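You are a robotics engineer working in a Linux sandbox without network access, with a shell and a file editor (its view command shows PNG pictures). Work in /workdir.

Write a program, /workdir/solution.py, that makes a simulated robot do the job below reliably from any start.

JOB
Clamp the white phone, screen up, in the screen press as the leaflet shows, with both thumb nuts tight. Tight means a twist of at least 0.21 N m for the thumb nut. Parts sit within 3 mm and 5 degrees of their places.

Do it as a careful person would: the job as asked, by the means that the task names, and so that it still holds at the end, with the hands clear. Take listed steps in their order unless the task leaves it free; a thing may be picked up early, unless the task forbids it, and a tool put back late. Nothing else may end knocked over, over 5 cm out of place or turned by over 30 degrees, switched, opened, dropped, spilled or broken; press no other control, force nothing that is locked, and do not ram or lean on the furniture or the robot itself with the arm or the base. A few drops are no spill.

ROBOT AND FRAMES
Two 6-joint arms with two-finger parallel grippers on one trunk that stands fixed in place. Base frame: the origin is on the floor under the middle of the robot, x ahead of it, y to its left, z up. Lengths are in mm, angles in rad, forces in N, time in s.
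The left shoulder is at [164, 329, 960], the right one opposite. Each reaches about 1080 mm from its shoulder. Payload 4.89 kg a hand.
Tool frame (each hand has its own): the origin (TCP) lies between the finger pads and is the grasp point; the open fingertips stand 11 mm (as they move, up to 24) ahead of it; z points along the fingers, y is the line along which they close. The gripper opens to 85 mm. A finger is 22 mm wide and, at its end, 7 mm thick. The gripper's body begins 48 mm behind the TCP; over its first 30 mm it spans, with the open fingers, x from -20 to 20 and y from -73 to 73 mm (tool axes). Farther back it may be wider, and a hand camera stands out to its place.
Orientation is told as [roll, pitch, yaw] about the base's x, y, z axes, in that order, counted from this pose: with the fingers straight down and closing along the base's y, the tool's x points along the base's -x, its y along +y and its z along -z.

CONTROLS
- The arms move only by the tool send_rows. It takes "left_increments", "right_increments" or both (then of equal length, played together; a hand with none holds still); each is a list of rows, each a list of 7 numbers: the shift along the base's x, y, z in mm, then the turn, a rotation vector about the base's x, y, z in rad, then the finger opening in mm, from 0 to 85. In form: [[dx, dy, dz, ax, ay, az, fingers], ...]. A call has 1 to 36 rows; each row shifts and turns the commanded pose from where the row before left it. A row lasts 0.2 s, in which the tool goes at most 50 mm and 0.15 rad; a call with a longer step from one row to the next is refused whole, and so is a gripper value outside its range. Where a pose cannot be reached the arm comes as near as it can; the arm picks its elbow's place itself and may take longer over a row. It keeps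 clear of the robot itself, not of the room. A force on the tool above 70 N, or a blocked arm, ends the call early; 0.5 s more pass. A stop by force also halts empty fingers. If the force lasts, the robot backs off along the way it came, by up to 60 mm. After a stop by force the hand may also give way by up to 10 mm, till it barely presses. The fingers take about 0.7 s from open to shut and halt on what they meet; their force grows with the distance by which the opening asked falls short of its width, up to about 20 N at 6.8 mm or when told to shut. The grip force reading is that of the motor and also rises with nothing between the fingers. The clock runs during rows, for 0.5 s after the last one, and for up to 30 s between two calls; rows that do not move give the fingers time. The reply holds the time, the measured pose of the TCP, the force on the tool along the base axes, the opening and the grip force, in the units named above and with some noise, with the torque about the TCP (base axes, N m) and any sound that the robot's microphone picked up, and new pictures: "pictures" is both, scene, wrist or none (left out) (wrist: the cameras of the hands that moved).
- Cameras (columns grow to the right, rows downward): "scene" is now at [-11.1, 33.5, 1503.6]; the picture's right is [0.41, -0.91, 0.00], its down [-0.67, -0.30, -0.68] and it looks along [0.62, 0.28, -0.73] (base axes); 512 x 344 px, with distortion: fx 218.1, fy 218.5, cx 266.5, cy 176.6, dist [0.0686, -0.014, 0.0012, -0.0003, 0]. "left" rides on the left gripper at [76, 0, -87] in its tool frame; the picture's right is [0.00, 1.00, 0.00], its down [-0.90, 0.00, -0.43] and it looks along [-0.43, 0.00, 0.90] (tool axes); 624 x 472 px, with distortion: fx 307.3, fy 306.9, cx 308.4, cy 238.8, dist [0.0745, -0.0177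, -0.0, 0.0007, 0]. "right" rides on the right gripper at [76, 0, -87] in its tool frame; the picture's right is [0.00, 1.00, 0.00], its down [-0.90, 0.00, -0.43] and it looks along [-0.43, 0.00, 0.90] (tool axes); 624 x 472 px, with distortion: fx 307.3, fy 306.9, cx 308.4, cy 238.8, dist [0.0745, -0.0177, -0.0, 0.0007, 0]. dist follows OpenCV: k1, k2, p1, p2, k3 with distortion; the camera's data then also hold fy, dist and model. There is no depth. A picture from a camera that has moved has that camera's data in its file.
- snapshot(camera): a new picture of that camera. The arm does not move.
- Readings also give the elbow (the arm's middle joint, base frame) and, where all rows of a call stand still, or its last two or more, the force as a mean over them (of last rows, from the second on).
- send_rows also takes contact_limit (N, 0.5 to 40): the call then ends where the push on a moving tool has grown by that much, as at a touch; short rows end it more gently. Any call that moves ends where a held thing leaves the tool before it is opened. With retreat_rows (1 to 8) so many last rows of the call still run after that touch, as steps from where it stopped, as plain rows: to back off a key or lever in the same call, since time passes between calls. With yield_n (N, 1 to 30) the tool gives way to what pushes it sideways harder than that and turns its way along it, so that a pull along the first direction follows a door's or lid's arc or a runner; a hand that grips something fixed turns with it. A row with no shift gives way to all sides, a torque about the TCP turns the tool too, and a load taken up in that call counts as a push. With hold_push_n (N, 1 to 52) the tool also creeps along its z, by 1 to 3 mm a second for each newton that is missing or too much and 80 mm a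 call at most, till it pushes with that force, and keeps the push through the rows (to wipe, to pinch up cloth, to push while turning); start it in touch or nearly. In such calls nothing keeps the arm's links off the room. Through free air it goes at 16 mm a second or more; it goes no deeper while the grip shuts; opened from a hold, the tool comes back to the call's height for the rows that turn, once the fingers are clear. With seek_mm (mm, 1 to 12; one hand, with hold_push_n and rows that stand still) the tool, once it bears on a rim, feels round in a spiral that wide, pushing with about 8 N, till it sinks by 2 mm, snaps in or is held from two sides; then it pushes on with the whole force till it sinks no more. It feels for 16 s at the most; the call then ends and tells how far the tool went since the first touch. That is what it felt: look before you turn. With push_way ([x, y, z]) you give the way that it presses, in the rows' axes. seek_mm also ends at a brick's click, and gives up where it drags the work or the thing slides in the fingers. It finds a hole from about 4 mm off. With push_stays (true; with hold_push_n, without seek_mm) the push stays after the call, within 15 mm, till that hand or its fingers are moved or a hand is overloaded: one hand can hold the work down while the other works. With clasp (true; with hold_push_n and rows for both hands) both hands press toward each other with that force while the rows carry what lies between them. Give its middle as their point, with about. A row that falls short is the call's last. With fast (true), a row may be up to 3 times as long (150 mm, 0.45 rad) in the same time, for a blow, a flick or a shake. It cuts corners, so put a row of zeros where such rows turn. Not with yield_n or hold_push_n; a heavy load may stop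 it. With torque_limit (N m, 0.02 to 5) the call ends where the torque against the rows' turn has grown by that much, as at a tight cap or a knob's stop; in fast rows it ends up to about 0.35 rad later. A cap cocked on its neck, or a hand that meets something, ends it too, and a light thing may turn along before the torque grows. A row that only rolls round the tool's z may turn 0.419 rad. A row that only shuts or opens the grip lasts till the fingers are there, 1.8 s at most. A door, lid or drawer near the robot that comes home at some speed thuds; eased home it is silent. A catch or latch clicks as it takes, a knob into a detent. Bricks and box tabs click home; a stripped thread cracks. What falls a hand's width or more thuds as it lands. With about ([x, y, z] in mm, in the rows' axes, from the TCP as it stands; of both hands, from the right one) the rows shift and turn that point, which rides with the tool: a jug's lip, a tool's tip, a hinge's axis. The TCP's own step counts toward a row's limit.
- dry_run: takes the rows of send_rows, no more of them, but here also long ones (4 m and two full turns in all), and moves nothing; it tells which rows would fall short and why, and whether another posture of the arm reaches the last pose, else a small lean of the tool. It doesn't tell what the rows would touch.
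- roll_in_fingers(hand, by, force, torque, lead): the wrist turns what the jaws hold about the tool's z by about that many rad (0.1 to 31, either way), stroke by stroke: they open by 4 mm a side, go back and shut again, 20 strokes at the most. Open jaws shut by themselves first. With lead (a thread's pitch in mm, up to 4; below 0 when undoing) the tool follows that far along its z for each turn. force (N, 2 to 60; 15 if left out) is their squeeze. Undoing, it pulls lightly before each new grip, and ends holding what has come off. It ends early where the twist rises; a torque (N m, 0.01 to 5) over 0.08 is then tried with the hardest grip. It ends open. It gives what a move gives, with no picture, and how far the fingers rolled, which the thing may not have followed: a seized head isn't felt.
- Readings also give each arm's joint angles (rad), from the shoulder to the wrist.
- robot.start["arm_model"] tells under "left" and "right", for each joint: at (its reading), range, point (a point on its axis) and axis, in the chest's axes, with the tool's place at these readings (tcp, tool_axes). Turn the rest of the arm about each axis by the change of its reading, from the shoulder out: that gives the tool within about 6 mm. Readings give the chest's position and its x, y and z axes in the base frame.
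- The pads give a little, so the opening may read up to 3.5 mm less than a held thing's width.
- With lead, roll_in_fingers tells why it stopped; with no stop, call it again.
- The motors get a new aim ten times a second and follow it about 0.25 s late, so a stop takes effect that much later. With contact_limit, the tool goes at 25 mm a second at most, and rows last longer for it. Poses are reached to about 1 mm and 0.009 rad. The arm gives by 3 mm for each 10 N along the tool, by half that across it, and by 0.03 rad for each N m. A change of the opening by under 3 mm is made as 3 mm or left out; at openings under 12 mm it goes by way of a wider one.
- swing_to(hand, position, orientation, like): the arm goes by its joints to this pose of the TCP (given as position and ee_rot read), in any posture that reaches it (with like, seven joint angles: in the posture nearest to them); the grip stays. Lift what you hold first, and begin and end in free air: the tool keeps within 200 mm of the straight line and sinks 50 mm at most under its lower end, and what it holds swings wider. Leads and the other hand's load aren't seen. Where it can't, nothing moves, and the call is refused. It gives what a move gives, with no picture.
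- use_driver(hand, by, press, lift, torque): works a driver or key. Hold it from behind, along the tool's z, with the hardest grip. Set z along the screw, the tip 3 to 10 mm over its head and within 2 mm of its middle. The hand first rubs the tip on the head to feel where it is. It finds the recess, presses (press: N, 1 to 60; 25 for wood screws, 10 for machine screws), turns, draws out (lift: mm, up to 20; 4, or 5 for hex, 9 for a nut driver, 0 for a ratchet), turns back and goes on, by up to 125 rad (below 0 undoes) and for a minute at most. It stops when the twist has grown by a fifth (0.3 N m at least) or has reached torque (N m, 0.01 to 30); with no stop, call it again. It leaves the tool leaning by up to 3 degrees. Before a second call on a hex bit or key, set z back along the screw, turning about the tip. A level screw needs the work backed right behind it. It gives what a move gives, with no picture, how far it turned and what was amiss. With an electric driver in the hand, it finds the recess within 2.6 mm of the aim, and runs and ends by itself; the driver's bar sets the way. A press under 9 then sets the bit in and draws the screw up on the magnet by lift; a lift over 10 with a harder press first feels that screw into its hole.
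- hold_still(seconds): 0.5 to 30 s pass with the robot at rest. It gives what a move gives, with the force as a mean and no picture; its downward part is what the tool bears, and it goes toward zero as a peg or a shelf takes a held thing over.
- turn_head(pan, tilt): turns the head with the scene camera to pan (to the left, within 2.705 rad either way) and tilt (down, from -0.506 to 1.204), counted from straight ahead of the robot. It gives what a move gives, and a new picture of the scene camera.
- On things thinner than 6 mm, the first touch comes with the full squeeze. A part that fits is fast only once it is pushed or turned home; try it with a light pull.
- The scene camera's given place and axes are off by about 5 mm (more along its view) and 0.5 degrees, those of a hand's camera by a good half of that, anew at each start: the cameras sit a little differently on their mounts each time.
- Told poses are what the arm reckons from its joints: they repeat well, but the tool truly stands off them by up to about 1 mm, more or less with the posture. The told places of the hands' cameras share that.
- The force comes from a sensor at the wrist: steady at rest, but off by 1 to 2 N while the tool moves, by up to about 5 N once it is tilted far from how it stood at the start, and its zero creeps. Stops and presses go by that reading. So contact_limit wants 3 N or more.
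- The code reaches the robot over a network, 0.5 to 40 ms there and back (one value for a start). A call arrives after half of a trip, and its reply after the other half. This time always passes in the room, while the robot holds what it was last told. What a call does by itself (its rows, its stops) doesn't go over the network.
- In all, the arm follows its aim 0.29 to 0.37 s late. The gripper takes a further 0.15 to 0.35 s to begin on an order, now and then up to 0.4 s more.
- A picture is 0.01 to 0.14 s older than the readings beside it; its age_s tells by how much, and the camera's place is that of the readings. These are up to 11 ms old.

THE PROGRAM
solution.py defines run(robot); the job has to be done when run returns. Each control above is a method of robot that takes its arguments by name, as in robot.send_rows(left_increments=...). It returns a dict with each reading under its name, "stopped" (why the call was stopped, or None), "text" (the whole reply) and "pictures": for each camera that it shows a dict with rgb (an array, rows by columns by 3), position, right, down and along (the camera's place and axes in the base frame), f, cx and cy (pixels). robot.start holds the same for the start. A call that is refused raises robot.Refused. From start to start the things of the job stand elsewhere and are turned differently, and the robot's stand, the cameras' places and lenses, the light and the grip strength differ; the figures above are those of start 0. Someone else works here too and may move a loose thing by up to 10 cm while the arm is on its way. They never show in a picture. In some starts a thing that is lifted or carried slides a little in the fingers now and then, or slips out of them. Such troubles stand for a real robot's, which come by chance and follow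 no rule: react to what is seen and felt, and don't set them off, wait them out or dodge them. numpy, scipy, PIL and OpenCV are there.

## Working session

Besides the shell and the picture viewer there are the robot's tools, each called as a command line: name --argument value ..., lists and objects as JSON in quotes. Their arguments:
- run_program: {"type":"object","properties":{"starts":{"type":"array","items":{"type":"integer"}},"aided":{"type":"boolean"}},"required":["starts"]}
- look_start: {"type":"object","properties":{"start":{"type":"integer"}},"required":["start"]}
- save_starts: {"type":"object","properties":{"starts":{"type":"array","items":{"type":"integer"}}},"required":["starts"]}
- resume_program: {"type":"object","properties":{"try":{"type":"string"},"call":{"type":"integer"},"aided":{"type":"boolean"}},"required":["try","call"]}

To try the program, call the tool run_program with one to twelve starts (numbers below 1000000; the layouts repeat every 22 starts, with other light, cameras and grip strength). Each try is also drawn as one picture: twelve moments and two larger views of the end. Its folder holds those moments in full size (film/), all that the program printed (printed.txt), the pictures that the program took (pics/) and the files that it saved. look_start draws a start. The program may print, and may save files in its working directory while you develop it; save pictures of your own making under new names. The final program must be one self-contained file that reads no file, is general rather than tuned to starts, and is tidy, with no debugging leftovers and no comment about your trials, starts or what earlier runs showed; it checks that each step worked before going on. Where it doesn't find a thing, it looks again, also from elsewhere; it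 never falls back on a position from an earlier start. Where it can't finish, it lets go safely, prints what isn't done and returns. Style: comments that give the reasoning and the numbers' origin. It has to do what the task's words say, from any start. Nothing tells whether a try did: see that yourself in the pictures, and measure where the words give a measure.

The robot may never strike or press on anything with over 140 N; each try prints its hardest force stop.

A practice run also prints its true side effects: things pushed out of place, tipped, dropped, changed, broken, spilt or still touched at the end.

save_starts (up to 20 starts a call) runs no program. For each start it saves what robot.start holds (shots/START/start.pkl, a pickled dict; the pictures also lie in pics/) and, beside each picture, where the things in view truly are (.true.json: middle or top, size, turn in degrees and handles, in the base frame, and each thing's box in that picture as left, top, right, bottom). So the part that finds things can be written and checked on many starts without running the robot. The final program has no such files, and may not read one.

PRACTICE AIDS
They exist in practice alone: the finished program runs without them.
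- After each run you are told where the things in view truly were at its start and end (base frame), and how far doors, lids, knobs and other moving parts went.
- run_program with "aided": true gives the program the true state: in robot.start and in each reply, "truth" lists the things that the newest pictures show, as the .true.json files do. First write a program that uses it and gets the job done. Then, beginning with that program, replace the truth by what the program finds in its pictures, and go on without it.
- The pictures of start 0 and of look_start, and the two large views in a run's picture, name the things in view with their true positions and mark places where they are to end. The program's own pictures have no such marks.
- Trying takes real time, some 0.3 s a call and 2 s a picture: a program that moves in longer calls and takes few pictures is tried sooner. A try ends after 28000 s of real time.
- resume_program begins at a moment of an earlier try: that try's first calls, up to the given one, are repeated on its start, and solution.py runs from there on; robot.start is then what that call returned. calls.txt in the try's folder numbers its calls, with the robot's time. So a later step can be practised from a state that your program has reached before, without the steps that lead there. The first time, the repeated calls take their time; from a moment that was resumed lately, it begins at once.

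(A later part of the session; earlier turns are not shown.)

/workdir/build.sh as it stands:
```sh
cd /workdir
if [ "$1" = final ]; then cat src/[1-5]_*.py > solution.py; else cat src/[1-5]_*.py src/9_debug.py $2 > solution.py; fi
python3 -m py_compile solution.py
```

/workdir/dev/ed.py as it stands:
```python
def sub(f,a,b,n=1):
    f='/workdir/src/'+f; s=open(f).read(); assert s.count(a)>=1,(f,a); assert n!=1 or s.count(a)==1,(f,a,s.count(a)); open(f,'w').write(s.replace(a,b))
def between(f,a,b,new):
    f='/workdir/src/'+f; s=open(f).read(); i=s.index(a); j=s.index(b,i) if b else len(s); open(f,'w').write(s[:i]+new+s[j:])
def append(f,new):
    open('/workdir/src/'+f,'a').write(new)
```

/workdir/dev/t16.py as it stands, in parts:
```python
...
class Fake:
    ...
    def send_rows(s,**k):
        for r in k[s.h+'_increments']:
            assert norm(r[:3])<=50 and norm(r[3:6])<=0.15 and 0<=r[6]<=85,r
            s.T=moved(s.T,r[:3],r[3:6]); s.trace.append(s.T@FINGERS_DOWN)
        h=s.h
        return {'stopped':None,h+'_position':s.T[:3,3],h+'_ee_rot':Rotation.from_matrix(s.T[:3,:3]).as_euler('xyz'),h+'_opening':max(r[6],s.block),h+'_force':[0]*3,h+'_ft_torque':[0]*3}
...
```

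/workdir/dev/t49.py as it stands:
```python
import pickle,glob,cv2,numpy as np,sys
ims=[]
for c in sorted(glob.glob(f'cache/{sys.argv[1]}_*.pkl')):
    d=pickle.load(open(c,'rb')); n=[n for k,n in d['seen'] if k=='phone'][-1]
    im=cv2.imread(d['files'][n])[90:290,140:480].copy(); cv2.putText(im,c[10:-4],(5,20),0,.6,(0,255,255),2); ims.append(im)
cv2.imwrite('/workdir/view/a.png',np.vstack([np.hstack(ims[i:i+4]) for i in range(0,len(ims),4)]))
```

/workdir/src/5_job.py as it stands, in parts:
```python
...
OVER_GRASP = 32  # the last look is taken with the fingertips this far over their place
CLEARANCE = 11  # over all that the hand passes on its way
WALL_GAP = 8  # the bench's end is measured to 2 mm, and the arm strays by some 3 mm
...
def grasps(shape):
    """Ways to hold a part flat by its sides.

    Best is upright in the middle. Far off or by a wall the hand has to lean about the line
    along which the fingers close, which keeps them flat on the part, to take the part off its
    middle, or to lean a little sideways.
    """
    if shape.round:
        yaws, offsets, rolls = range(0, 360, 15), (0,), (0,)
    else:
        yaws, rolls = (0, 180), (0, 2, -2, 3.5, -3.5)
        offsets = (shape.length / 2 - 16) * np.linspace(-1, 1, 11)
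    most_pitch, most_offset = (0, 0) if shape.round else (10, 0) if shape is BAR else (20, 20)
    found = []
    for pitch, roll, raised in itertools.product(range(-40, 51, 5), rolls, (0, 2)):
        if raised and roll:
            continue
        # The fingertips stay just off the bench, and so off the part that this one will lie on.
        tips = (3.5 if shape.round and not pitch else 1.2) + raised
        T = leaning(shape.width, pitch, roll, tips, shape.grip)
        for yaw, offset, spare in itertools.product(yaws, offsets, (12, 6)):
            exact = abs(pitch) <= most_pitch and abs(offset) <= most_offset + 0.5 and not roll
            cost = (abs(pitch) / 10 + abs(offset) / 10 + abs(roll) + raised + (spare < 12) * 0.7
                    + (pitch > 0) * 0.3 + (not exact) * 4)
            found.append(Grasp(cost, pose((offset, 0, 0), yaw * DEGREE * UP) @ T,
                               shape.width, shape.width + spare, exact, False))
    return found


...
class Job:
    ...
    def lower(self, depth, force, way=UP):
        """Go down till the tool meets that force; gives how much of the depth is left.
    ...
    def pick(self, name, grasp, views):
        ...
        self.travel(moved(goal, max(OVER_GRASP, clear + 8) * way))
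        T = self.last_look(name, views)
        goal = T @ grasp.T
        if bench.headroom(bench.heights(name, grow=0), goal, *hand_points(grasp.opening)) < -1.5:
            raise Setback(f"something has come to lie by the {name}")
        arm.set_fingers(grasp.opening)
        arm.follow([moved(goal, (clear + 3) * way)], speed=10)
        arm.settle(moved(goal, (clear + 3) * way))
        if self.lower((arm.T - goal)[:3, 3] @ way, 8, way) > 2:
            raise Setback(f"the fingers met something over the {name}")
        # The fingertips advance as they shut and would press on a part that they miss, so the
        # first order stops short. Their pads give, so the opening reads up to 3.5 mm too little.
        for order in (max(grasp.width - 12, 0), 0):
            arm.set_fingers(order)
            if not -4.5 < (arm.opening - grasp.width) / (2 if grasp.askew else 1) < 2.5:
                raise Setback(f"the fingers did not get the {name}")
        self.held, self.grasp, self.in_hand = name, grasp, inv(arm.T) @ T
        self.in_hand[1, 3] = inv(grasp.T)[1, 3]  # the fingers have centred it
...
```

```bash
cd /workdir && cat > solution.py <<'EOF'
def show(tag,o): print(tag,o.get('stopped'),o['right_position'],o['right_ee_rot'],'F',o['right_force'],'T',o['right_ft_torque'],o['right_opening'],o['right_finger_force'],o['clock'])
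def run(robot):
    show('down',robot.send_rows(right_increments=[[0,0,-1,0,0,0,71.4],[0,0,0,0,0,0,71.4]]))
    show('first',robot.send_rows(right_increments=[[0,0,0,0,0,0,47.4]]))
    robot.snapshot(camera='right')
EOF
```

```text
(no output)
```

resume_program --try "049_start325" --call 38

```text
start 325: the program ran to its end; ended at 111 s after 3 calls; force stops 0; side effects: sp low pad is still touched; picture: runs/054_start325/film.png
truly, at the start (base frame, mm): green pad middle [942.0, -10.0, 744.0], turned 115.0 degrees; white phone middle [799.0, -12.0, 745.0], turned -90.0 degrees; red pad middle [941.0, -438.0, 744.0], turned 97.0 degrees; pressure plate middle [813.0, -478.0, 748.0], turned -95.0 degrees; bridge bar middle [686.0, -112.0, 745.0], turned -85.0 degrees; thumb nut middle [942.0, -249.0, 747.0], turned 154.0 degrees; thumb nut middle [946.0, -158.0, 747.0], turned -35.0 degrees; cleaning tray middle [800.0, 185.0, 754.0], turned -90.0 degrees
truly, at the end (base frame, mm): green pad middle [898.0, -30.0, 744.0], turned 114.0 degrees; white phone middle [799.0, -12.0, 745.0], turned -90.0 degrees; bridge bar middle [686.0, -112.0, 745.0], turned -85.0 degrees; thumb nut middle [942.0, -249.0, 747.0], turned 154.0 degrees; cleaning tray middle [800.0, 185.0, 754.0], turned -90.0 degrees; leaflet middle [1141.0, -196.0, 873.0], turned -85.0 degrees; lab stool middle [894.0, 17.0, 280.0], turned 20.0 degrees; swab tube middle [718.0, 730.0, 779.0], turned -90.0 degrees; microfibre cloth middle [823.0, 495.0, 742.0], its own corners [[644.0, 627.0, 741.0], [687.0, 318.0, 741.0], [1002.0, 366.0, 741.0], [957.0, 667.0, 741.0]], 99% lying open; dust brush middle [708.0, 815.0, 781.0], turned -90.0 degrees; air blower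 middle [838.0, 735.0, 792.0], turned -90.0 degrees
down None [897.2, -29.7, 762.1] [0.06, -0.002, -1.143] F [0.1, -0.5, 0.3] T [0.07, 0.01, 0.02] 71.0 0.0 109.2
first None [897.2, -29.6, 762.8] [0.061, -0.002, -1.144] F [-1.1, -0.7, 2.6] T [0.06, -0.04, 0.01] 56.7 38.6 110.7
```

```bash
cd /workdir && sh build.sh final
```

```text
(no output)
```

```bash
cd /workdir && cat runs/0{29,30,31,32,33,34,36,38,43,48,49}_*/printed.txt | grep "trying again" | sed 's/.*: \(stopped in row [0-9]* ([a-z ]*): \)\?//; s/the \(green pad\|red pad\|phone\|pressure plate\|bridge bar\|first thumb nut\|second thumb nut\)/X/' | sort | uniq -c | sort -rn; cat > /tmp/e.py <<'EOF'
exec(open('/workdir/dev/ed.py').read())
sub('5_job.py','''        if self.lower((arm.T - goal)[:3, 3] @ way, 8, way) > 2:
''','''        # A hand that leans has little hold on a flat part, so it goes right down to the bench.
        deeper = 0 if grasp.exact or grasp.askew else TIP_GAP
        if self.lower((arm.T - goal)[:3, 3] @ way + deeper, 8, way) > 2 + deeper:
''')
sub('5_job.py','''        # The fingertips stay just off the bench, and so off the part that this one will lie on.
        tips = (3.5 if shape.round and not pitch else 1.2) + raised
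''','''        tips = (3.5 if shape.round and not pitch else TIP_GAP) + raised
''')
sub('5_job.py','''CLEARANCE = 11 ''','''TIP_GAP = 1.2  # keeps the fingertips off the bench, and so off the part that the held one meets
CLEARANCE = 11 ''')
EOF
python3 /tmp/e.py && sh build.sh final && awk 'length>100' solution.py; python3 -m pyflakes solution.py 2>&1 | head; mkdir -p old/v26 && cp -r src solution.py old/v26/
```

```text
     77 the held thing left the tool; the commanded pose is now the measured one; trying again
     60 X is not where it was; trying again
     52 practice drop; trying again
     44 there is no room to take or to push X; trying again
      8 the arm fell short; trying again
      6 X cannot be set in as it is held; trying again
      3 the fingers met something over X; trying again
      3 the arm was blocked (forearm on something outside); the commanded pose is now the measured one; trying again
      3 X has slid far in the fingers; trying again
      2 the force on the tool passed its limit at 70 N (the readings are from after the stop); the commanded pose is now the measured one; trying again
      2 the fingers did not get X; trying again
      2 X is not seen clearly in the fingers; trying again
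      1 the arm was blocked; the commanded pose is now the measured one; trying again
      1 X met something on its way; trying again
      1 X does not go in; trying again
python3.13: No module named pyflakes
```

run_program --starts '[335,336,337,338,339,340,341,342,343,344,347,369]'

```text
start 335: the program ran to its end; ended at 1136 s after 563 calls; force stops 0; side effects: none; picture: runs/055_start335/film.png
truly, at the start (base frame, mm): green pad middle [907.0, -129.0, 744.0], turned -72.0 degrees; white phone middle [771.0, -177.0, 745.0], turned 17.0 degrees; red pad middle [899.0, -498.0, 744.0], turned -127.0 degrees; pressure plate middle [738.0, -502.0, 748.0], turned -33.0 degrees; bridge bar middle [664.0, -265.0, 745.0], turned -88.0 degrees; thumb nut middle [930.0, -383.0, 747.0], turned -74.0 degrees; thumb nut middle [726.0, -396.0, 747.0], turned -7.0 degrees; cleaning tray middle [800.0, 85.0, 754.0], turned -90.0 degrees
truly, at the end (base frame, mm): green pad middle [868.0, -315.0, 756.0], turned -90.0 degrees; white phone middle [869.0, -315.0, 765.0], turned 90.0 degrees; red pad middle [868.0, -315.0, 773.0], turned -90.0 degrees; pressure plate middle [869.0, -315.0, 785.0], turned -90.0 degrees; bridge bar middle [868.0, -314.0, 798.0], turned -90.0 degrees; thumb nut middle [868.0, -225.0, 811.0], turned -44.0 degrees; thumb nut middle [868.0, -405.0, 811.0], turned -1.0 degrees; microfibre cloth middle [823.0, 395.0, 742.0], its own corners [[644.0, 527.0, 741.0], [687.0, 218.0, 741.0], [1002.0, 266.0, 741.0], [957.0, 567.0, 741.0]], 99% lying open
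The second thumb nut bore 0.41 N m.
The first thumb nut bore 0.41 N m.
The second thumb nut bore 0.43 N m.
The first thumb nut bore 0.42 N m.
The second thumb nut bore 0.36 N m.
The first thumb nut bore 0.28 N m.
The phone is clamped and both thumb nuts are tight.

start 336: the program ran to its end; ended at 1058 s after 371 calls; force stops 0; side effects: none; picture: runs/055_start336/film.png
truly, at the start (base frame, mm): green pad middle [905.0, -33.0, 744.0], turned 1.0 degrees; white phone middle [732.0, -19.0, 745.0], turned -105.0 degrees; red pad middle [907.0, -434.0, 744.0], turned 83.0 degrees; pressure plate middle [792.0, -377.0, 748.0], turned -66.0 degrees; bridge bar middle [665.0, -260.0, 745.0], turned -91.0 degrees; thumb nut middle [930.0, 33.0, 747.0], turned -28.0 degrees; thumb nut middle [645.0, -41.0, 747.0], turned -109.0 degrees; cleaning tray middle [800.0, 185.0, 754.0], turned -90.0 degrees
truly, at the end (base frame, mm): green pad middle [868.0, -215.0, 756.0], turned -90.0 degrees; white phone middle [868.0, -215.0, 764.0], turned -90.0 degrees; red pad middle [868.0, -215.0, 773.0], turned 90.0 degrees; pressure plate middle [868.0, -216.0, 785.0], turned -90.0 degrees; bridge bar middle [867.0, -215.0, 798.0], turned -90.0 degrees; thumb nut middle [868.0, -125.0, 809.0], turned -83.0 degrees; thumb nut middle [868.0, -305.0, 811.0], turned 121.0 degrees; swab tube middle [718.0, 730.0, 779.0], turned -90.0 degrees; microfibre cloth middle [823.0, 495.0, 742.0], its own corners [[644.0, 627.0, 741.0], [687.0, 318.0, 741.0], [1002.0, 366.0, 741.0], [957.0, 667.0, 741.0]], 99% lying open; dust brush middle [708.0, 815.0, 781.0], turned -90.0 degrees; air blower middle [838.0, 735.0, 792.0], turned -90.0 degrees
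fitting the first thumb nut: the first thumb nut is not where it was; trying again
The second thumb nut bore 0.43 N m.
The first thumb nut bore 0.49 N m.
The second thumb nut bore 0.55 N m.
The first thumb nut bore 0.44 N m.
The second thumb nut bore 0.28 N m.
The first thumb nut bore 0.29 N m.
The phone is clamped and both thumb nuts are tight.

start 337: the program ran to its end; ended at 1123 s after 455 calls; force stops 0; side effects: none; picture: runs/055_start337/film.png
truly, at the start (base frame, mm): green pad middle [905.0, -67.0, 744.0], turned 3.0 degrees; white phone middle [745.0, -22.0, 745.0], turned 108.0 degrees; red pad middle [956.0, -479.0, 744.0], turned -99.0 degrees; pressure plate middle [719.0, -426.0, 748.0], turned -22.0 degrees; bridge bar middle [690.0, -222.0, 745.0], turned -82.0 degrees; thumb nut middle [782.0, -171.0, 747.0], turned 155.0 degrees; thumb nut middle [773.0, -277.0, 747.0], turned -130.0 degrees; cleaning tray middle [800.0, 185.0, 754.0], turned -90.0 degrees
truly, at the end (base frame, mm): green pad middle [868.0, -216.0, 756.0], turned -90.0 degrees; white phone middle [868.0, -215.0, 765.0], turned 90.0 degrees; red pad middle [869.0, -215.0, 773.0], turned -90.0 degrees; pressure plate middle [868.0, -215.0, 785.0], turned -90.0 degrees; bridge bar middle [868.0, -215.0, 798.0], turned -90.0 degrees; thumb nut middle [868.0, -125.0, 811.0], turned -71.0 degrees; thumb nut middle [868.0, -305.0, 810.0], turned 168.0 degrees; swab tube middle [718.0, 730.0, 779.0], turned -90.0 degrees; microfibre cloth middle [823.0, 495.0, 742.0], its own corners [[644.0, 627.0, 741.0], [687.0, 318.0, 741.0], [1002.0, 366.0, 741.0], [957.0, 667.0, 741.0]], 99% lying open; dust brush middle [708.0, 815.0, 781.0], turned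 -90.0 degrees; air blower middle [838.0, 735.0, 792.0], turned -90.0 degrees
fitting the phone: stopped in row 8 (right hand): the held thing left the tool; the commanded pose is now the measured one; trying again
fitting the phone: stopped in row 6 (right hand): the held thing left the tool; the commanded pose is now the measured one; trying again
The second thumb nut bore 0.43 N m.
The first thumb nut bore 0.43 N m.
The second thumb nut bore 0.46 N m.
The first thumb nut bore 0.42 N m.
The second thumb nut bore 0.37 N m.
The first thumb nut bore 0.27 N m.
The phone is clamped and both thumb nuts are tight.

start 338: the program ran to its end; ended at 971 s after 422 calls; force stops 0; side effects: none; picture: runs/055_start338/film.png
truly, at the start (base frame, mm): green pad middle [934.0, -42.0, 744.0], turned -37.0 degrees; white phone middle [797.0, -28.0, 745.0], turned -84.0 degrees; red pad middle [825.0, -467.0, 744.0], turned 80.0 degrees; pressure plate middle [807.0, -245.0, 748.0], turned -67.0 degrees; bridge bar middle [714.0, -215.0, 745.0], turned -90.0 degrees; thumb nut middle [655.0, -283.0, 747.0], turned 105.0 degrees; thumb nut middle [732.0, -434.0, 747.0], turned 175.0 degrees; cleaning tray middle [850.0, 185.0, 754.0], turned -90.0 degrees
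truly, at the end (base frame, mm): green pad middle [918.0, -215.0, 756.0], turned -90.0 degrees; white phone middle [918.0, -214.0, 765.0], turned -90.0 degrees; red pad middle [918.0, -215.0, 773.0], turned 90.0 degrees; pressure plate middle [918.0, -215.0, 785.0], turned -90.0 degrees; bridge bar middle [918.0, -215.0, 798.0], turned -90.0 degrees; thumb nut middle [918.0, -305.0, 811.0], turned 101.0 degrees; thumb nut middle [918.0, -125.0, 811.0], turned -106.0 degrees; microfibre cloth middle [873.0, 495.0, 742.0], its own corners [[694.0, 627.0, 741.0], [737.0, 318.0, 741.0], [1052.0, 366.0, 741.0], [1007.0, 667.0, 741.0]], 99% lying open
The second thumb nut bore 0.44 N m.
The first thumb nut bore 0.42 N m.
The second thumb nut bore 0.44 N m.
The first thumb nut bore 0.43 N m.
The second thumb nut bore 0.34 N m.
The first thumb nut bore 0.37 N m.
The phone is clamped and both thumb nuts are tight.

start 339: the program ran to its end; ended at 997 s after 410 calls; force stops 0; side effects: none; picture: runs/055_start339/film.png
truly, at the start (base frame, mm): green pad middle [850.0, -118.0, 744.0], turned -32.0 degrees; white phone middle [696.0, -116.0, 745.0], turned -128.0 degrees; red pad middle [899.0, -509.0, 744.0], turned -152.0 degrees; pressure plate middle [727.0, -439.0, 748.0], turned -87.0 degrees; bridge bar middle [639.0, -326.0, 745.0], turned -96.0 degrees; thumb nut middle [985.0, -360.0, 747.0], turned -126.0 degrees; thumb nut middle [988.0, -156.0, 747.0], turned 40.0 degrees; cleaning tray middle [800.0, 85.0, 754.0], turned -90.0 degrees
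truly, at the end (base frame, mm): green pad middle [868.0, -315.0, 756.0], turned -90.0 degrees; white phone middle [868.0, -315.0, 765.0], turned -90.0 degrees; red pad middle [868.0, -315.0, 773.0], turned -90.0 degrees; pressure plate middle [868.0, -316.0, 785.0], turned -90.0 degrees; bridge bar middle [868.0, -315.0, 798.0], turned -90.0 degrees; thumb nut middle [868.0, -225.0, 811.0], turned -100.0 degrees; thumb nut middle [868.0, -405.0, 811.0], turned 49.0 degrees; microfibre cloth middle [823.0, 395.0, 742.0], its own corners [[644.0, 527.0, 741.0], [687.0, 218.0, 741.0], [1002.0, 266.0, 741.0], [957.0, 567.0, 741.0]], 99% lying open; swab tube middle [718.0, 630.0, 779.0], turned -90.0 degrees
The second thumb nut bore 0.45 N m.
The first thumb nut bore 0.44 N m.
The second thumb nut bore 0.56 N m.
The first thumb nut bore 0.49 N m.
The second thumb nut bore 0.40 N m.
The first thumb nut bore 0.36 N m.
The phone is clamped and both thumb nuts are tight.

start 340: the program ran to its end; ended at 1137 s after 571 calls; force stops 0; side effects: none; picture: runs/055_start340/film.png
truly, at the start (base frame, mm): green pad middle [882.0, -21.0, 744.0], turned -29.0 degrees; white phone middle [753.0, -9.0, 745.0], turned -92.0 degrees; red pad middle [821.0, -446.0, 744.0], turned -87.0 degrees; pressure plate middle [715.0, -312.0, 748.0], turned -173.0 degrees; bridge bar middle [678.0, -140.0, 745.0], turned 90.0 degrees; thumb nut middle [752.0, -158.0, 747.0], turned 54.0 degrees; thumb nut middle [627.0, -176.0, 747.0], turned 81.0 degrees
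truly, at the end (base frame, mm): green pad middle [868.0, -215.0, 756.0], turned -90.0 degrees; white phone middle [868.0, -215.0, 765.0], turned -90.0 degrees; red pad middle [868.0, -215.0, 773.0], turned -90.0 degrees; pressure plate middle [868.0, -216.0, 785.0], turned -90.0 degrees; bridge bar middle [868.0, -216.0, 798.0], turned 90.0 degrees; thumb nut middle [868.0, -125.0, 811.0], turned 4.0 degrees; thumb nut middle [868.0, -305.0, 811.0], turned 111.0 degrees; leaflet middle [1033.0, -331.0, 873.0], turned -103.0 degrees; microfibre cloth middle [823.0, 495.0, 742.0], its own corners [[644.0, 627.0, 741.0], [687.0, 318.0, 741.0], [1002.0, 366.0, 741.0], [957.0, 667.0, 741.0]], 99% lying open; swab tube middle [718.0, 730.0, 779.0], turned -90.0 degrees
The second thumb nut bore 0.33 N m.
The first thumb nut bore 0.43 N m.
The second thumb nut bore 0.42 N m.
The first thumb nut bore 0.45 N m.
The second thumb nut bore 0.33 N m.
The first thumb nut bore 0.27 N m.
The phone is clamped and both thumb nuts are tight.

start 341: the program ran to its end; ended at 1045 s after 387 calls; force stops 0; side effects: none; picture: runs/055_start341/film.png
truly, at the start (base frame, mm): green pad middle [1040.0, -41.0, 744.0], turned -167.0 degrees; white phone middle [779.0, -65.0, 745.0], turned -6.0 degrees; red pad middle [902.0, -476.0, 744.0], turned 65.0 degrees; pressure plate middle [761.0, -509.0, 748.0], turned -66.0 degrees; bridge bar middle [705.0, -223.0, 745.0], turned -104.0 degrees; thumb nut middle [800.0, -180.0, 747.0], turned 163.0 degrees; thumb nut middle [808.0, -318.0, 747.0], turned 104.0 degrees
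truly, at the end (base frame, mm): green pad middle [918.0, -265.0, 756.0], turned -90.0 degrees; white phone middle [918.0, -265.0, 764.0], turned -90.0 degrees; red pad middle [918.0, -264.0, 773.0], turned 90.0 degrees; pressure plate middle [918.0, -264.0, 785.0], turned -90.0 degrees; bridge bar middle [919.0, -265.0, 798.0], turned -90.0 degrees; thumb nut middle [918.0, -355.0, 809.0], turned 148.0 degrees; thumb nut middle [918.0, -175.0, 811.0], turned -12.0 degrees
The second thumb nut bore 0.47 N m.
The first thumb nut bore 0.46 N m.
The second thumb nut bore 0.47 N m.
The first thumb nut bore 0.55 N m.
The second thumb nut bore 0.32 N m.
The first thumb nut bore 0.34 N m.
The phone is clamped and both thumb nuts are tight.

start 342: the program ran to its end; ended at 1647 s after 913 calls; force stops 0; side effects: none; picture: runs/055_start342/film.png
truly, at the start (base frame, mm): green pad middle [873.0, -2.0, 744.0], turned -151.0 degrees; white phone middle [745.0, -91.0, 745.0], turned -93.0 degrees; red pad middle [888.0, -399.0, 744.0], turned 131.0 degrees; pressure plate middle [677.0, -400.0, 748.0], turned -17.0 degrees; bridge bar middle [662.0, -66.0, 745.0], turned 97.0 degrees; thumb nut middle [932.0, -127.0, 747.0], turned -16.0 degrees; thumb nut middle [750.0, -199.0, 747.0], turned -97.0 degrees; cleaning tray middle [800.0, 185.0, 754.0], turned -90.0 degrees
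truly, at the end (base frame, mm): green pad middle [869.0, -215.0, 756.0], turned -90.0 degrees; white phone middle [868.0, -214.0, 765.0], turned -91.0 degrees; red pad middle [868.0, -215.0, 773.0], turned 90.0 degrees; pressure plate middle [868.0, -215.0, 785.0], turned -90.0 degrees; bridge bar middle [868.0, -216.0, 798.0], turned 90.0 degrees; thumb nut middle [868.0, -125.0, 811.0], turned -124.0 degrees; thumb nut middle [868.0, -305.0, 810.0], turned 101.0 degrees; microfibre cloth middle [823.0, 495.0, 742.0], its own corners [[644.0, 627.0, 741.0], [687.0, 318.0, 741.0], [1002.0, 366.0, 741.0], [957.0, 667.0, 741.0]], 99% lying open; swab tube middle [718.0, 730.0, 779.0], turned -90.0 degrees
fitting the bridge bar: the bridge bar is not where it was; trying again
The second thumb nut bore 0.20 N m.
The first thumb nut bore 0.10 N m.
The second thumb nut bore 0.30 N m.
The second thumb nut bore 0.34 N m.
The first thumb nut bore 0.32 N m.
The second thumb nut bore 0.39 N m.
The first thumb nut bore 0.40 N m.
The second thumb nut bore 0.28 N m.
The first thumb nut bore 0.31 N m.
The phone is clamped and both thumb nuts are tight.

start 343: the program ran to its end; ended at 1234 s after 621 calls; force stops 0; side effects: none; picture: runs/055_start343/film.png
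truly, at the start (base frame, mm): green pad middle [836.0, -25.0, 744.0], turned 169.0 degrees; white phone middle [735.0, -171.0, 745.0], turned -99.0 degrees; red pad middle [954.0, -410.0, 744.0], turned 22.0 degrees; pressure plate middle [742.0, -342.0, 748.0], turned -82.0 degrees; bridge bar middle [666.0, -395.0, 745.0], turned 86.0 degrees; thumb nut middle [951.0, -237.0, 747.0], turned -16.0 degrees; thumb nut middle [970.0, -306.0, 747.0], turned 126.0 degrees; cleaning tray middle [800.0, 185.0, 754.0], turned -90.0 degrees
truly, at the end (base frame, mm): green pad middle [869.0, -216.0, 756.0], turned 90.0 degrees; white phone middle [869.0, -215.0, 765.0], turned -90.0 degrees; red pad middle [869.0, -216.0, 773.0], turned 90.0 degrees; pressure plate middle [868.0, -215.0, 785.0], turned -90.0 degrees; bridge bar middle [868.0, -216.0, 798.0], turned 90.0 degrees; thumb nut middle [868.0, -125.0, 811.0], turned 37.0 degrees; thumb nut middle [868.0, -305.0, 810.0], turned 97.0 degrees; microfibre cloth middle [823.0, 495.0, 742.0], its own corners [[644.0, 627.0, 741.0], [687.0, 318.0, 741.0], [1002.0, 366.0, 741.0], [957.0, 667.0, 741.0]], 99% lying open; air blower middle [838.0, 735.0, 792.0], turned -90.0 degrees
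fitting the pressure plate: the pressure plate is not where it was; trying again
The second thumb nut bore 0.35 N m.
The first thumb nut bore 0.35 N m.
The second thumb nut bore 0.38 N m.
The first thumb nut bore 0.36 N m.
The second thumb nut bore 0.34 N m.
The first thumb nut bore 0.31 N m.
The phone is clamped and both thumb nuts are tight.

start 344: the program ran to its end; ended at 975 s after 396 calls; force stops 0; side effects: none; picture: runs/055_start344/film.png
truly, at the start (base frame, mm): green pad middle [774.0, -76.0, 744.0], turned -100.0 degrees; white phone middle [958.0, -231.0, 745.0], turned -102.0 degrees; red pad middle [915.0, -424.0, 744.0], turned -114.0 degrees; pressure plate middle [707.0, -444.0, 748.0], turned 139.0 degrees; bridge bar middle [650.0, -245.0, 745.0], turned -91.0 degrees; thumb nut middle [695.0, 17.0, 747.0], turned -149.0 degrees; thumb nut middle [825.0, -514.0, 747.0], turned -4.0 degrees; cleaning tray middle [800.0, 185.0, 754.0], turned -90.0 degrees
truly, at the end (base frame, mm): green pad middle [868.0, -215.0, 756.0], turned -90.0 degrees; white phone middle [868.0, -214.0, 765.0], turned -90.0 degrees; red pad middle [868.0, -215.0, 773.0], turned -90.0 degrees; pressure plate middle [868.0, -215.0, 785.0], turned 90.0 degrees; bridge bar middle [868.0, -215.0, 798.0], turned -90.0 degrees; thumb nut middle [868.0, -305.0, 811.0], turned 173.0 degrees; thumb nut middle [868.0, -125.0, 811.0], turned 93.0 degrees; microfibre cloth middle [823.0, 495.0, 742.0], its own corners [[644.0, 627.0, 741.0], [687.0, 318.0, 741.0], [1002.0, 366.0, 741.0], [957.0, 667.0, 741.0]], 99% lying open
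The second thumb nut bore 0.43 N m.
The first thumb nut bore 0.43 N m.
The second thumb nut bore 0.44 N m.
The first thumb nut bore 0.44 N m.
The second thumb nut bore 0.32 N m.
The first thumb nut bore 0.31 N m.
The phone is clamped and both thumb nuts are tight.

start 347: the program ran to its end; ended at 1179 s after 474 calls; force stops 0; side effects: none; picture: runs/055_start347/film.png
truly, at the start (base frame, mm): green pad middle [942.0, -10.0, 744.0], turned 115.0 degrees; white phone middle [799.0, -12.0, 745.0], turned -90.0 degrees; red pad middle [941.0, -438.0, 744.0], turned 97.0 degrees; pressure plate middle [813.0, -478.0, 748.0], turned -95.0 degrees; bridge bar middle [686.0, -112.0, 745.0], turned -85.0 degrees; thumb nut middle [942.0, -249.0, 747.0], turned 154.0 degrees; cleaning tray middle [800.0, 185.0, 754.0], turned -90.0 degrees
truly, at the end (base frame, mm): green pad middle [868.0, -215.0, 756.0], turned 90.0 degrees; white phone middle [868.0, -215.0, 765.0], turned -90.0 degrees; red pad middle [869.0, -215.0, 773.0], turned 90.0 degrees; pressure plate middle [868.0, -215.0, 785.0], turned -90.0 degrees; bridge bar middle [868.0, -215.0, 798.0], turned -90.0 degrees; thumb nut middle [868.0, -305.0, 811.0], turned 166.0 degrees; thumb nut middle [868.0, -125.0, 811.0], turned -16.0 degrees; microfibre cloth middle [823.0, 495.0, 742.0], its own corners [[644.0, 627.0, 741.0], [687.0, 318.0, 741.0], [1002.0, 366.0, 741.0], [957.0, 667.0, 741.0]], 99% lying open; air blower middle [838.0, 735.0, 792.0], turned -90.0 degrees
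fitting the phone: stopped in row 7 (right hand): the held thing left the tool; the commanded pose is now the measured one; trying again
fitting the phone: stopped in row 11 (right hand): the held thing left the tool; the commanded pose is now the measured one; trying again
fitting the pressure plate: the pressure plate is not where it was; trying again
The second thumb nut bore 0.43 N m.
The first thumb nut bore 0.43 N m.
The second thumb nut bore 0.52 N m.
The first thumb nut bore 0.47 N m.
The second thumb nut bore 0.36 N m.
The first thumb nut bore 0.41 N m.
The phone is clamped and both thumb nuts are tight.

start 369: the program ran to its end; ended at 1024 s after 392 calls; force stops 0; side effects: none; picture: runs/055_start369/film.png
truly, at the start (base frame, mm): green pad middle [942.0, -10.0, 744.0], turned 115.0 degrees; white phone middle [799.0, -12.0, 745.0], turned -90.0 degrees; red pad middle [941.0, -438.0, 744.0], turned 97.0 degrees; pressure plate middle [813.0, -478.0, 748.0], turned -95.0 degrees; bridge bar middle [686.0, -112.0, 745.0], turned -85.0 degrees; thumb nut middle [942.0, -249.0, 747.0], turned 154.0 degrees; thumb nut middle [946.0, -158.0, 747.0], turned -35.0 degrees; cleaning tray middle [800.0, 185.0, 754.0], turned -90.0 degrees
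truly, at the end (base frame, mm): green pad middle [868.0, -215.0, 756.0], turned 90.0 degrees; white phone middle [868.0, -215.0, 765.0], turned -90.0 degrees; red pad middle [868.0, -215.0, 773.0], turned 90.0 degrees; pressure plate middle [868.0, -215.0, 785.0], turned -90.0 degrees; bridge bar middle [868.0, -215.0, 798.0], turned -90.0 degrees; thumb nut middle [868.0, -125.0, 811.0], turned 175.0 degrees; thumb nut middle [868.0, -305.0, 811.0], turned 0.0 degrees; microfibre cloth middle [823.0, 495.0, 742.0], its own corners [[644.0, 627.0, 741.0], [687.0, 318.0, 741.0], [1002.0, 366.0, 741.0], [957.0, 667.0, 741.0]], 99% lying open
The second thumb nut bore 0.47 N m.
The first thumb nut bore 0.51 N m.
The second thumb nut bore 0.53 N m.
The first thumb nut bore 0.44 N m.
The second thumb nut bore 0.41 N m.
The first thumb nut bore 0.43 N m.
The phone is clamped and both thumb nuts are tight.
```

```bash
cd /workdir && cmp solution.py old/v26/solution.py && echo same && timeout 500 python3 dev/t41.py 12; python3 dev/t49.py 055; ls runs | tail -15
```

```text
same
148
055_start369 [('green pad', 72), ('phone', 96), ('red pad', 121), ('pressure plate', 146), ('bridge bar', 171)]
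055_start347 [('green pad', 74), ('phone', 142), ('red pad', 168), ('pressure plate', 207), ('bridge bar', 234)]
055_start343 [('green pad', 43), ('phone', 70), ('red pad', 93), ('pressure plate', 124), ('bridge bar', 152)]
055_start344 [('green pad', 41), ('phone', 67), ('red pad', 94), ('pressure plate', 115), ('bridge bar', 142)]
055_start342 [('green pad', 39), ('phone', 69), ('red pad', 92), ('pressure plate', 115), ('bridge bar', 152)]
055_start341 [('green pad', 62), ('phone', 85), ('red pad', 110), ('pressure plate', 132), ('bridge bar', 154)]
055_start340 [('green pad', 43), ('phone', 67), ('red pad', 91), ('pressure plate', 113), ('bridge bar', 140)]
055_start339 [('green pad', 45), ('phone', 68), ('red pad', 92), ('pressure plate', 116), ('bridge bar', 140)]
055_start338 [('green pad', 40), ('phone', 64), ('red pad', 87), ('pressure plate', 110), ('bridge bar', 135)]
055_start337 [('green pad', 41), ('phone', 109), ('red pad', 134), ('pressure plate', 155), ('bridge bar', 181)]
055_start336 [('green pad', 40), ('phone', 67), ('red pad', 90), ('pressure plate', 111), ('bridge bar', 137)]
055_start335 [('green pad', 42), ('phone', 65), ('red pad', 89), ('pressure plate', 114), ('bridge bar', 140)]
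052_start325
053_start325
054_start325
055_start335
055_start336
055_start337
055_start338
055_start339
055_start340
055_start341
055_start342
055_start343
055_start344
055_start347
055_start369
```

View /workdir/view/a.png

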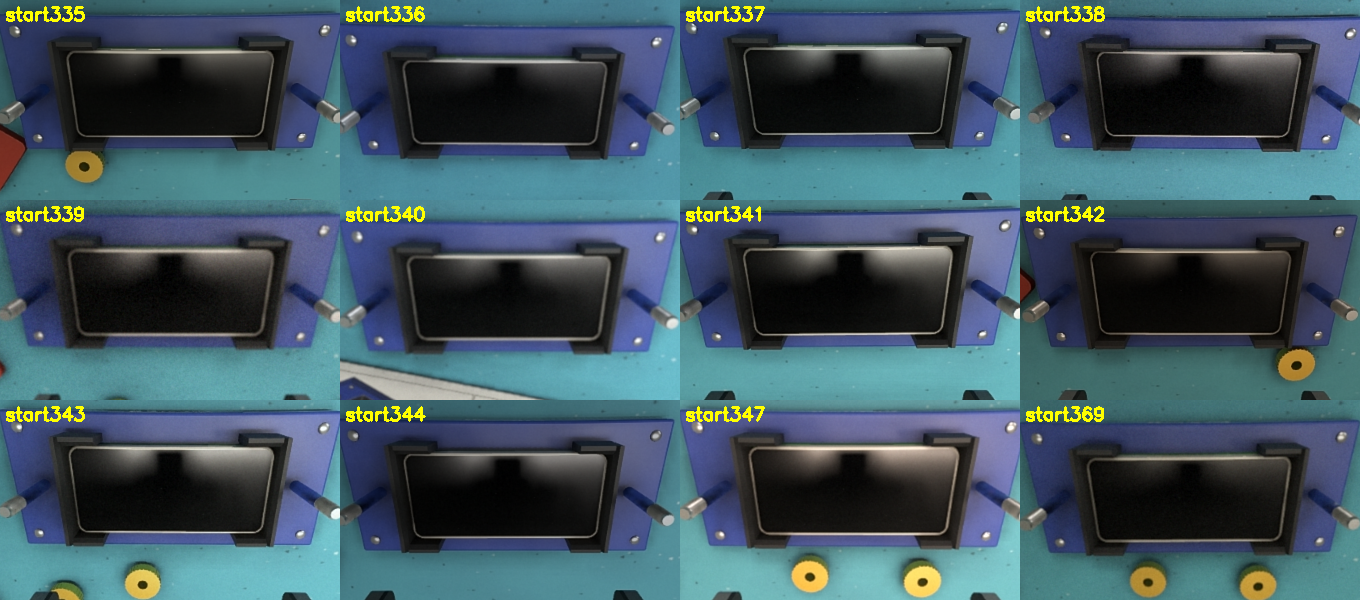

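```bash
cd /workdir && ls runs/055_start347 | head; cat runs/055_start347/printed.txt | head -60; echo ----; cat runs/055_start337/printed.txt | head -40; cat dev/t49.py
```

```text
calls.txt
film
film.png
pics
printed.txt
solution.py
fitting the phone: stopped in row 7 (right hand): the held thing left the tool; the commanded pose is now the measured one; trying again
fitting the phone: stopped in row 11 (right hand): the held thing left the tool; the commanded pose is now the measured one; trying again
fitting the pressure plate: the pressure plate is not where it was; trying again
The second thumb nut bore 0.43 N m.
The first thumb nut bore 0.43 N m.
The second thumb nut bore 0.52 N m.
The first thumb nut bore 0.47 N m.
The second thumb nut bore 0.36 N m.
The first thumb nut bore 0.41 N m.
The phone is clamped and both thumb nuts are tight.
----
fitting the phone: stopped in row 8 (right hand): the held thing left the tool; the commanded pose is now the measured one; trying again
fitting the phone: stopped in row 6 (right hand): the held thing left the tool; the commanded pose is now the measured one; trying again
The second thumb nut bore 0.43 N m.
The first thumb nut bore 0.43 N m.
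The second thumb nut bore 0.46 N m.
The first thumb nut bore 0.42 N m.
The second thumb nut bore 0.37 N m.
The first thumb nut bore 0.27 N m.
The phone is clamped and both thumb nuts are tight.
import pickle,glob,cv2,numpy as np,sys
ims=[]
for c in sorted(glob.glob(f'cache/{sys.argv[1]}_*.pkl')):
    d=pickle.load(open(c,'rb')); n=[n for k,n in d['seen'] if k=='phone'][-1]
    im=cv2.imread(d['files'][n])[90:290,140:480].copy(); cv2.putText(im,c[10:-4],(5,20),0,.6,(0,255,255),2); ims.append(im)
cv2.imwrite('/workdir/view/a.png',np.vstack([np.hstack(ims[i:i+4]) for i in range(0,len(ims),4)]))
```

View /workdir/runs/055_start347/film.png

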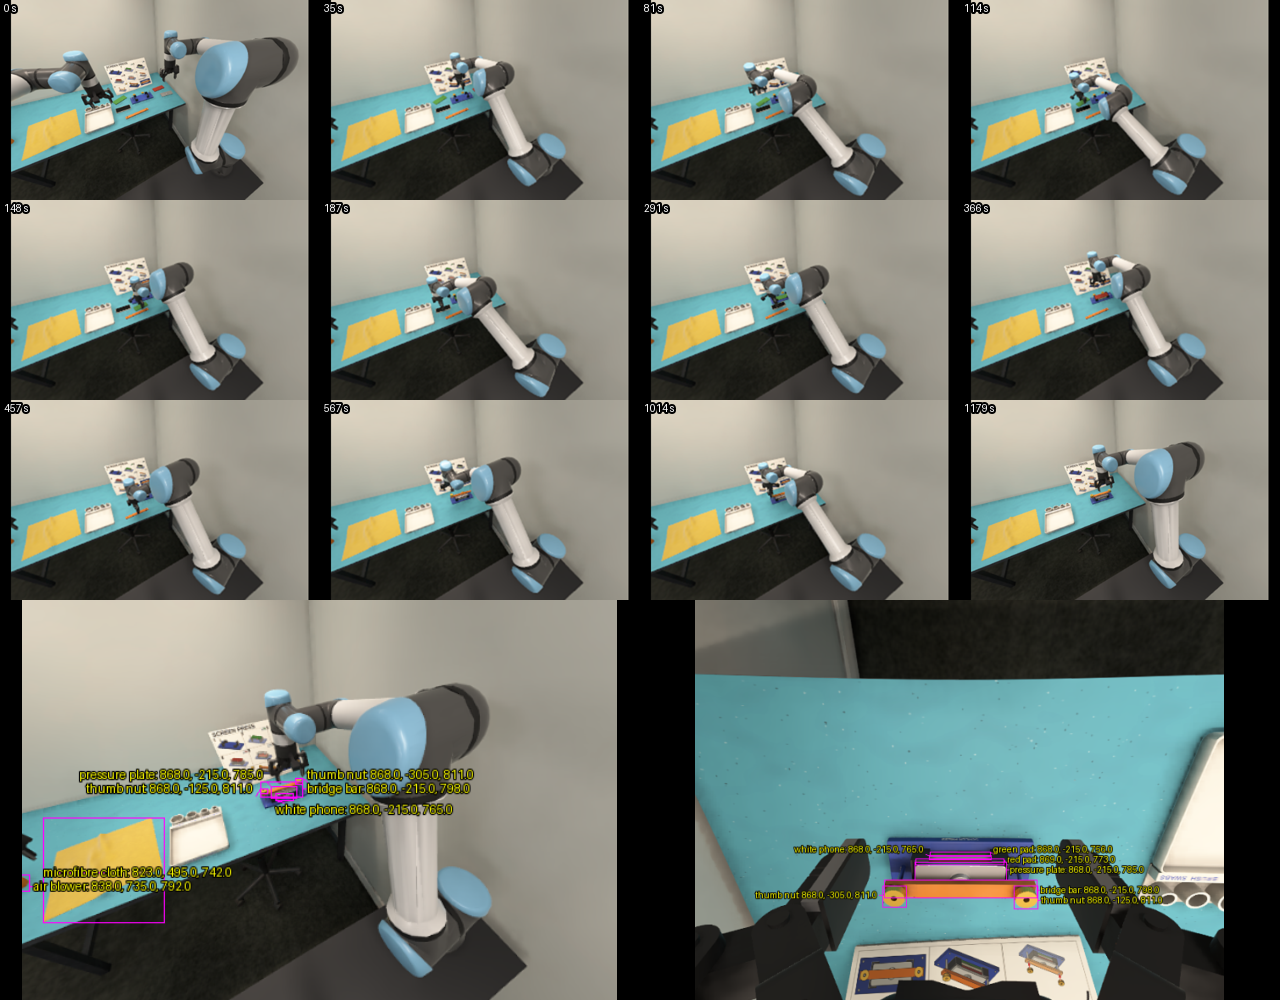

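```bash
cd /workdir && cmp solution.py runs/055_start347/solution.py && echo "same as the file that was run"; python3 -m py_compile solution.py && echo compiles; grep -n -i -E "truth|open\(|imwrite|pickle|\.save|start [0-9]|trial|debug|TODO|earlier run" solution.py | head -20; echo ---; for s in runs/055_*; do echo "== $s"; cat $s/printed.txt | cut -c1-130; done
```

```text
same as the file that was run
compiles
---
== runs/055_start335
The second thumb nut bore 0.41 N m.
The first thumb nut bore 0.41 N m.
The second thumb nut bore 0.43 N m.
The first thumb nut bore 0.42 N m.
The second thumb nut bore 0.36 N m.
The first thumb nut bore 0.28 N m.
The phone is clamped and both thumb nuts are tight.
== runs/055_start336
fitting the first thumb nut: the first thumb nut is not where it was; trying again
The second thumb nut bore 0.43 N m.
The first thumb nut bore 0.49 N m.
The second thumb nut bore 0.55 N m.
The first thumb nut bore 0.44 N m.
The second thumb nut bore 0.28 N m.
The first thumb nut bore 0.29 N m.
The phone is clamped and both thumb nuts are tight.
== runs/055_start337
fitting the phone: stopped in row 8 (right hand): the held thing left the tool; the commanded pose is now the measured one; trying
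fitting the phone: stopped in row 6 (right hand): the held thing left the tool; the commanded pose is now the measured one; trying
The second thumb nut bore 0.43 N m.
The first thumb nut bore 0.43 N m.
The second thumb nut bore 0.46 N m.
The first thumb nut bore 0.42 N m.
The second thumb nut bore 0.37 N m.
The first thumb nut bore 0.27 N m.
The phone is clamped and both thumb nuts are tight.
== runs/055_start338
The second thumb nut bore 0.44 N m.
The first thumb nut bore 0.42 N m.
The second thumb nut bore 0.44 N m.
The first thumb nut bore 0.43 N m.
The second thumb nut bore 0.34 N m.
The first thumb nut bore 0.37 N m.
The phone is clamped and both thumb nuts are tight.
== runs/055_start339
The second thumb nut bore 0.45 N m.
The first thumb nut bore 0.44 N m.
The second thumb nut bore 0.56 N m.
The first thumb nut bore 0.49 N m.
The second thumb nut bore 0.40 N m.
The first thumb nut bore 0.36 N m.
The phone is clamped and both thumb nuts are tight.
== runs/055_start340
The second thumb nut bore 0.33 N m.
The first thumb nut bore 0.43 N m.
The second thumb nut bore 0.42 N m.
The first thumb nut bore 0.45 N m.
The second thumb nut bore 0.33 N m.
The first thumb nut bore 0.27 N m.
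The phone is clamped and both thumb nuts are tight.
== runs/055_start341
The second thumb nut bore 0.47 N m.
The first thumb nut bore 0.46 N m.
The second thumb nut bore 0.47 N m.
The first thumb nut bore 0.55 N m.
The second thumb nut bore 0.32 N m.
The first thumb nut bore 0.34 N m.
The phone is clamped and both thumb nuts are tight.
== runs/055_start342
fitting the bridge bar: the bridge bar is not where it was; trying again
The second thumb nut bore 0.20 N m.
The first thumb nut bore 0.10 N m.
The second thumb nut bore 0.30 N m.
The second thumb nut bore 0.34 N m.
The first thumb nut bore 0.32 N m.
The second thumb nut bore 0.39 N m.
The first thumb nut bore 0.40 N m.
The second thumb nut bore 0.28 N m.
The first thumb nut bore 0.31 N m.
The phone is clamped and both thumb nuts are tight.
== runs/055_start343
fitting the pressure plate: the pressure plate is not where it was; trying again
The second thumb nut bore 0.35 N m.
The first thumb nut bore 0.35 N m.
The second thumb nut bore 0.38 N m.
The first thumb nut bore 0.36 N m.
The second thumb nut bore 0.34 N m.
The first thumb nut bore 0.31 N m.
The phone is clamped and both thumb nuts are tight.
== runs/055_start344
The second thumb nut bore 0.43 N m.
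The first thumb nut bore 0.43 N m.
The second thumb nut bore 0.44 N m.
The first thumb nut bore 0.44 N m.
The second thumb nut bore 0.32 N m.
The first thumb nut bore 0.31 N m.
The phone is clamped and both thumb nuts are tight.
== runs/055_start347
fitting the phone: stopped in row 7 (right hand): the held thing left the tool; the commanded pose is now the measured one; trying
fitting the phone: stopped in row 11 (right hand): the held thing left the tool; the commanded pose is now the measured one; tryin
fitting the pressure plate: the pressure plate is not where it was; trying again
The second thumb nut bore 0.43 N m.
The first thumb nut bore 0.43 N m.
The second thumb nut bore 0.52 N m.
The first thumb nut bore 0.47 N m.
The second thumb nut bore 0.36 N m.
The first thumb nut bore 0.41 N m.
The phone is clamped and both thumb nuts are tight.
== runs/055_start369
The second thumb nut bore 0.47 N m.
The first thumb nut bore 0.51 N m.
The second thumb nut bore 0.53 N m.
The first thumb nut bore 0.44 N m.
The second thumb nut bore 0.41 N m.
The first thumb nut bore 0.43 N m.
The phone is clamped and both thumb nuts are tight.
```

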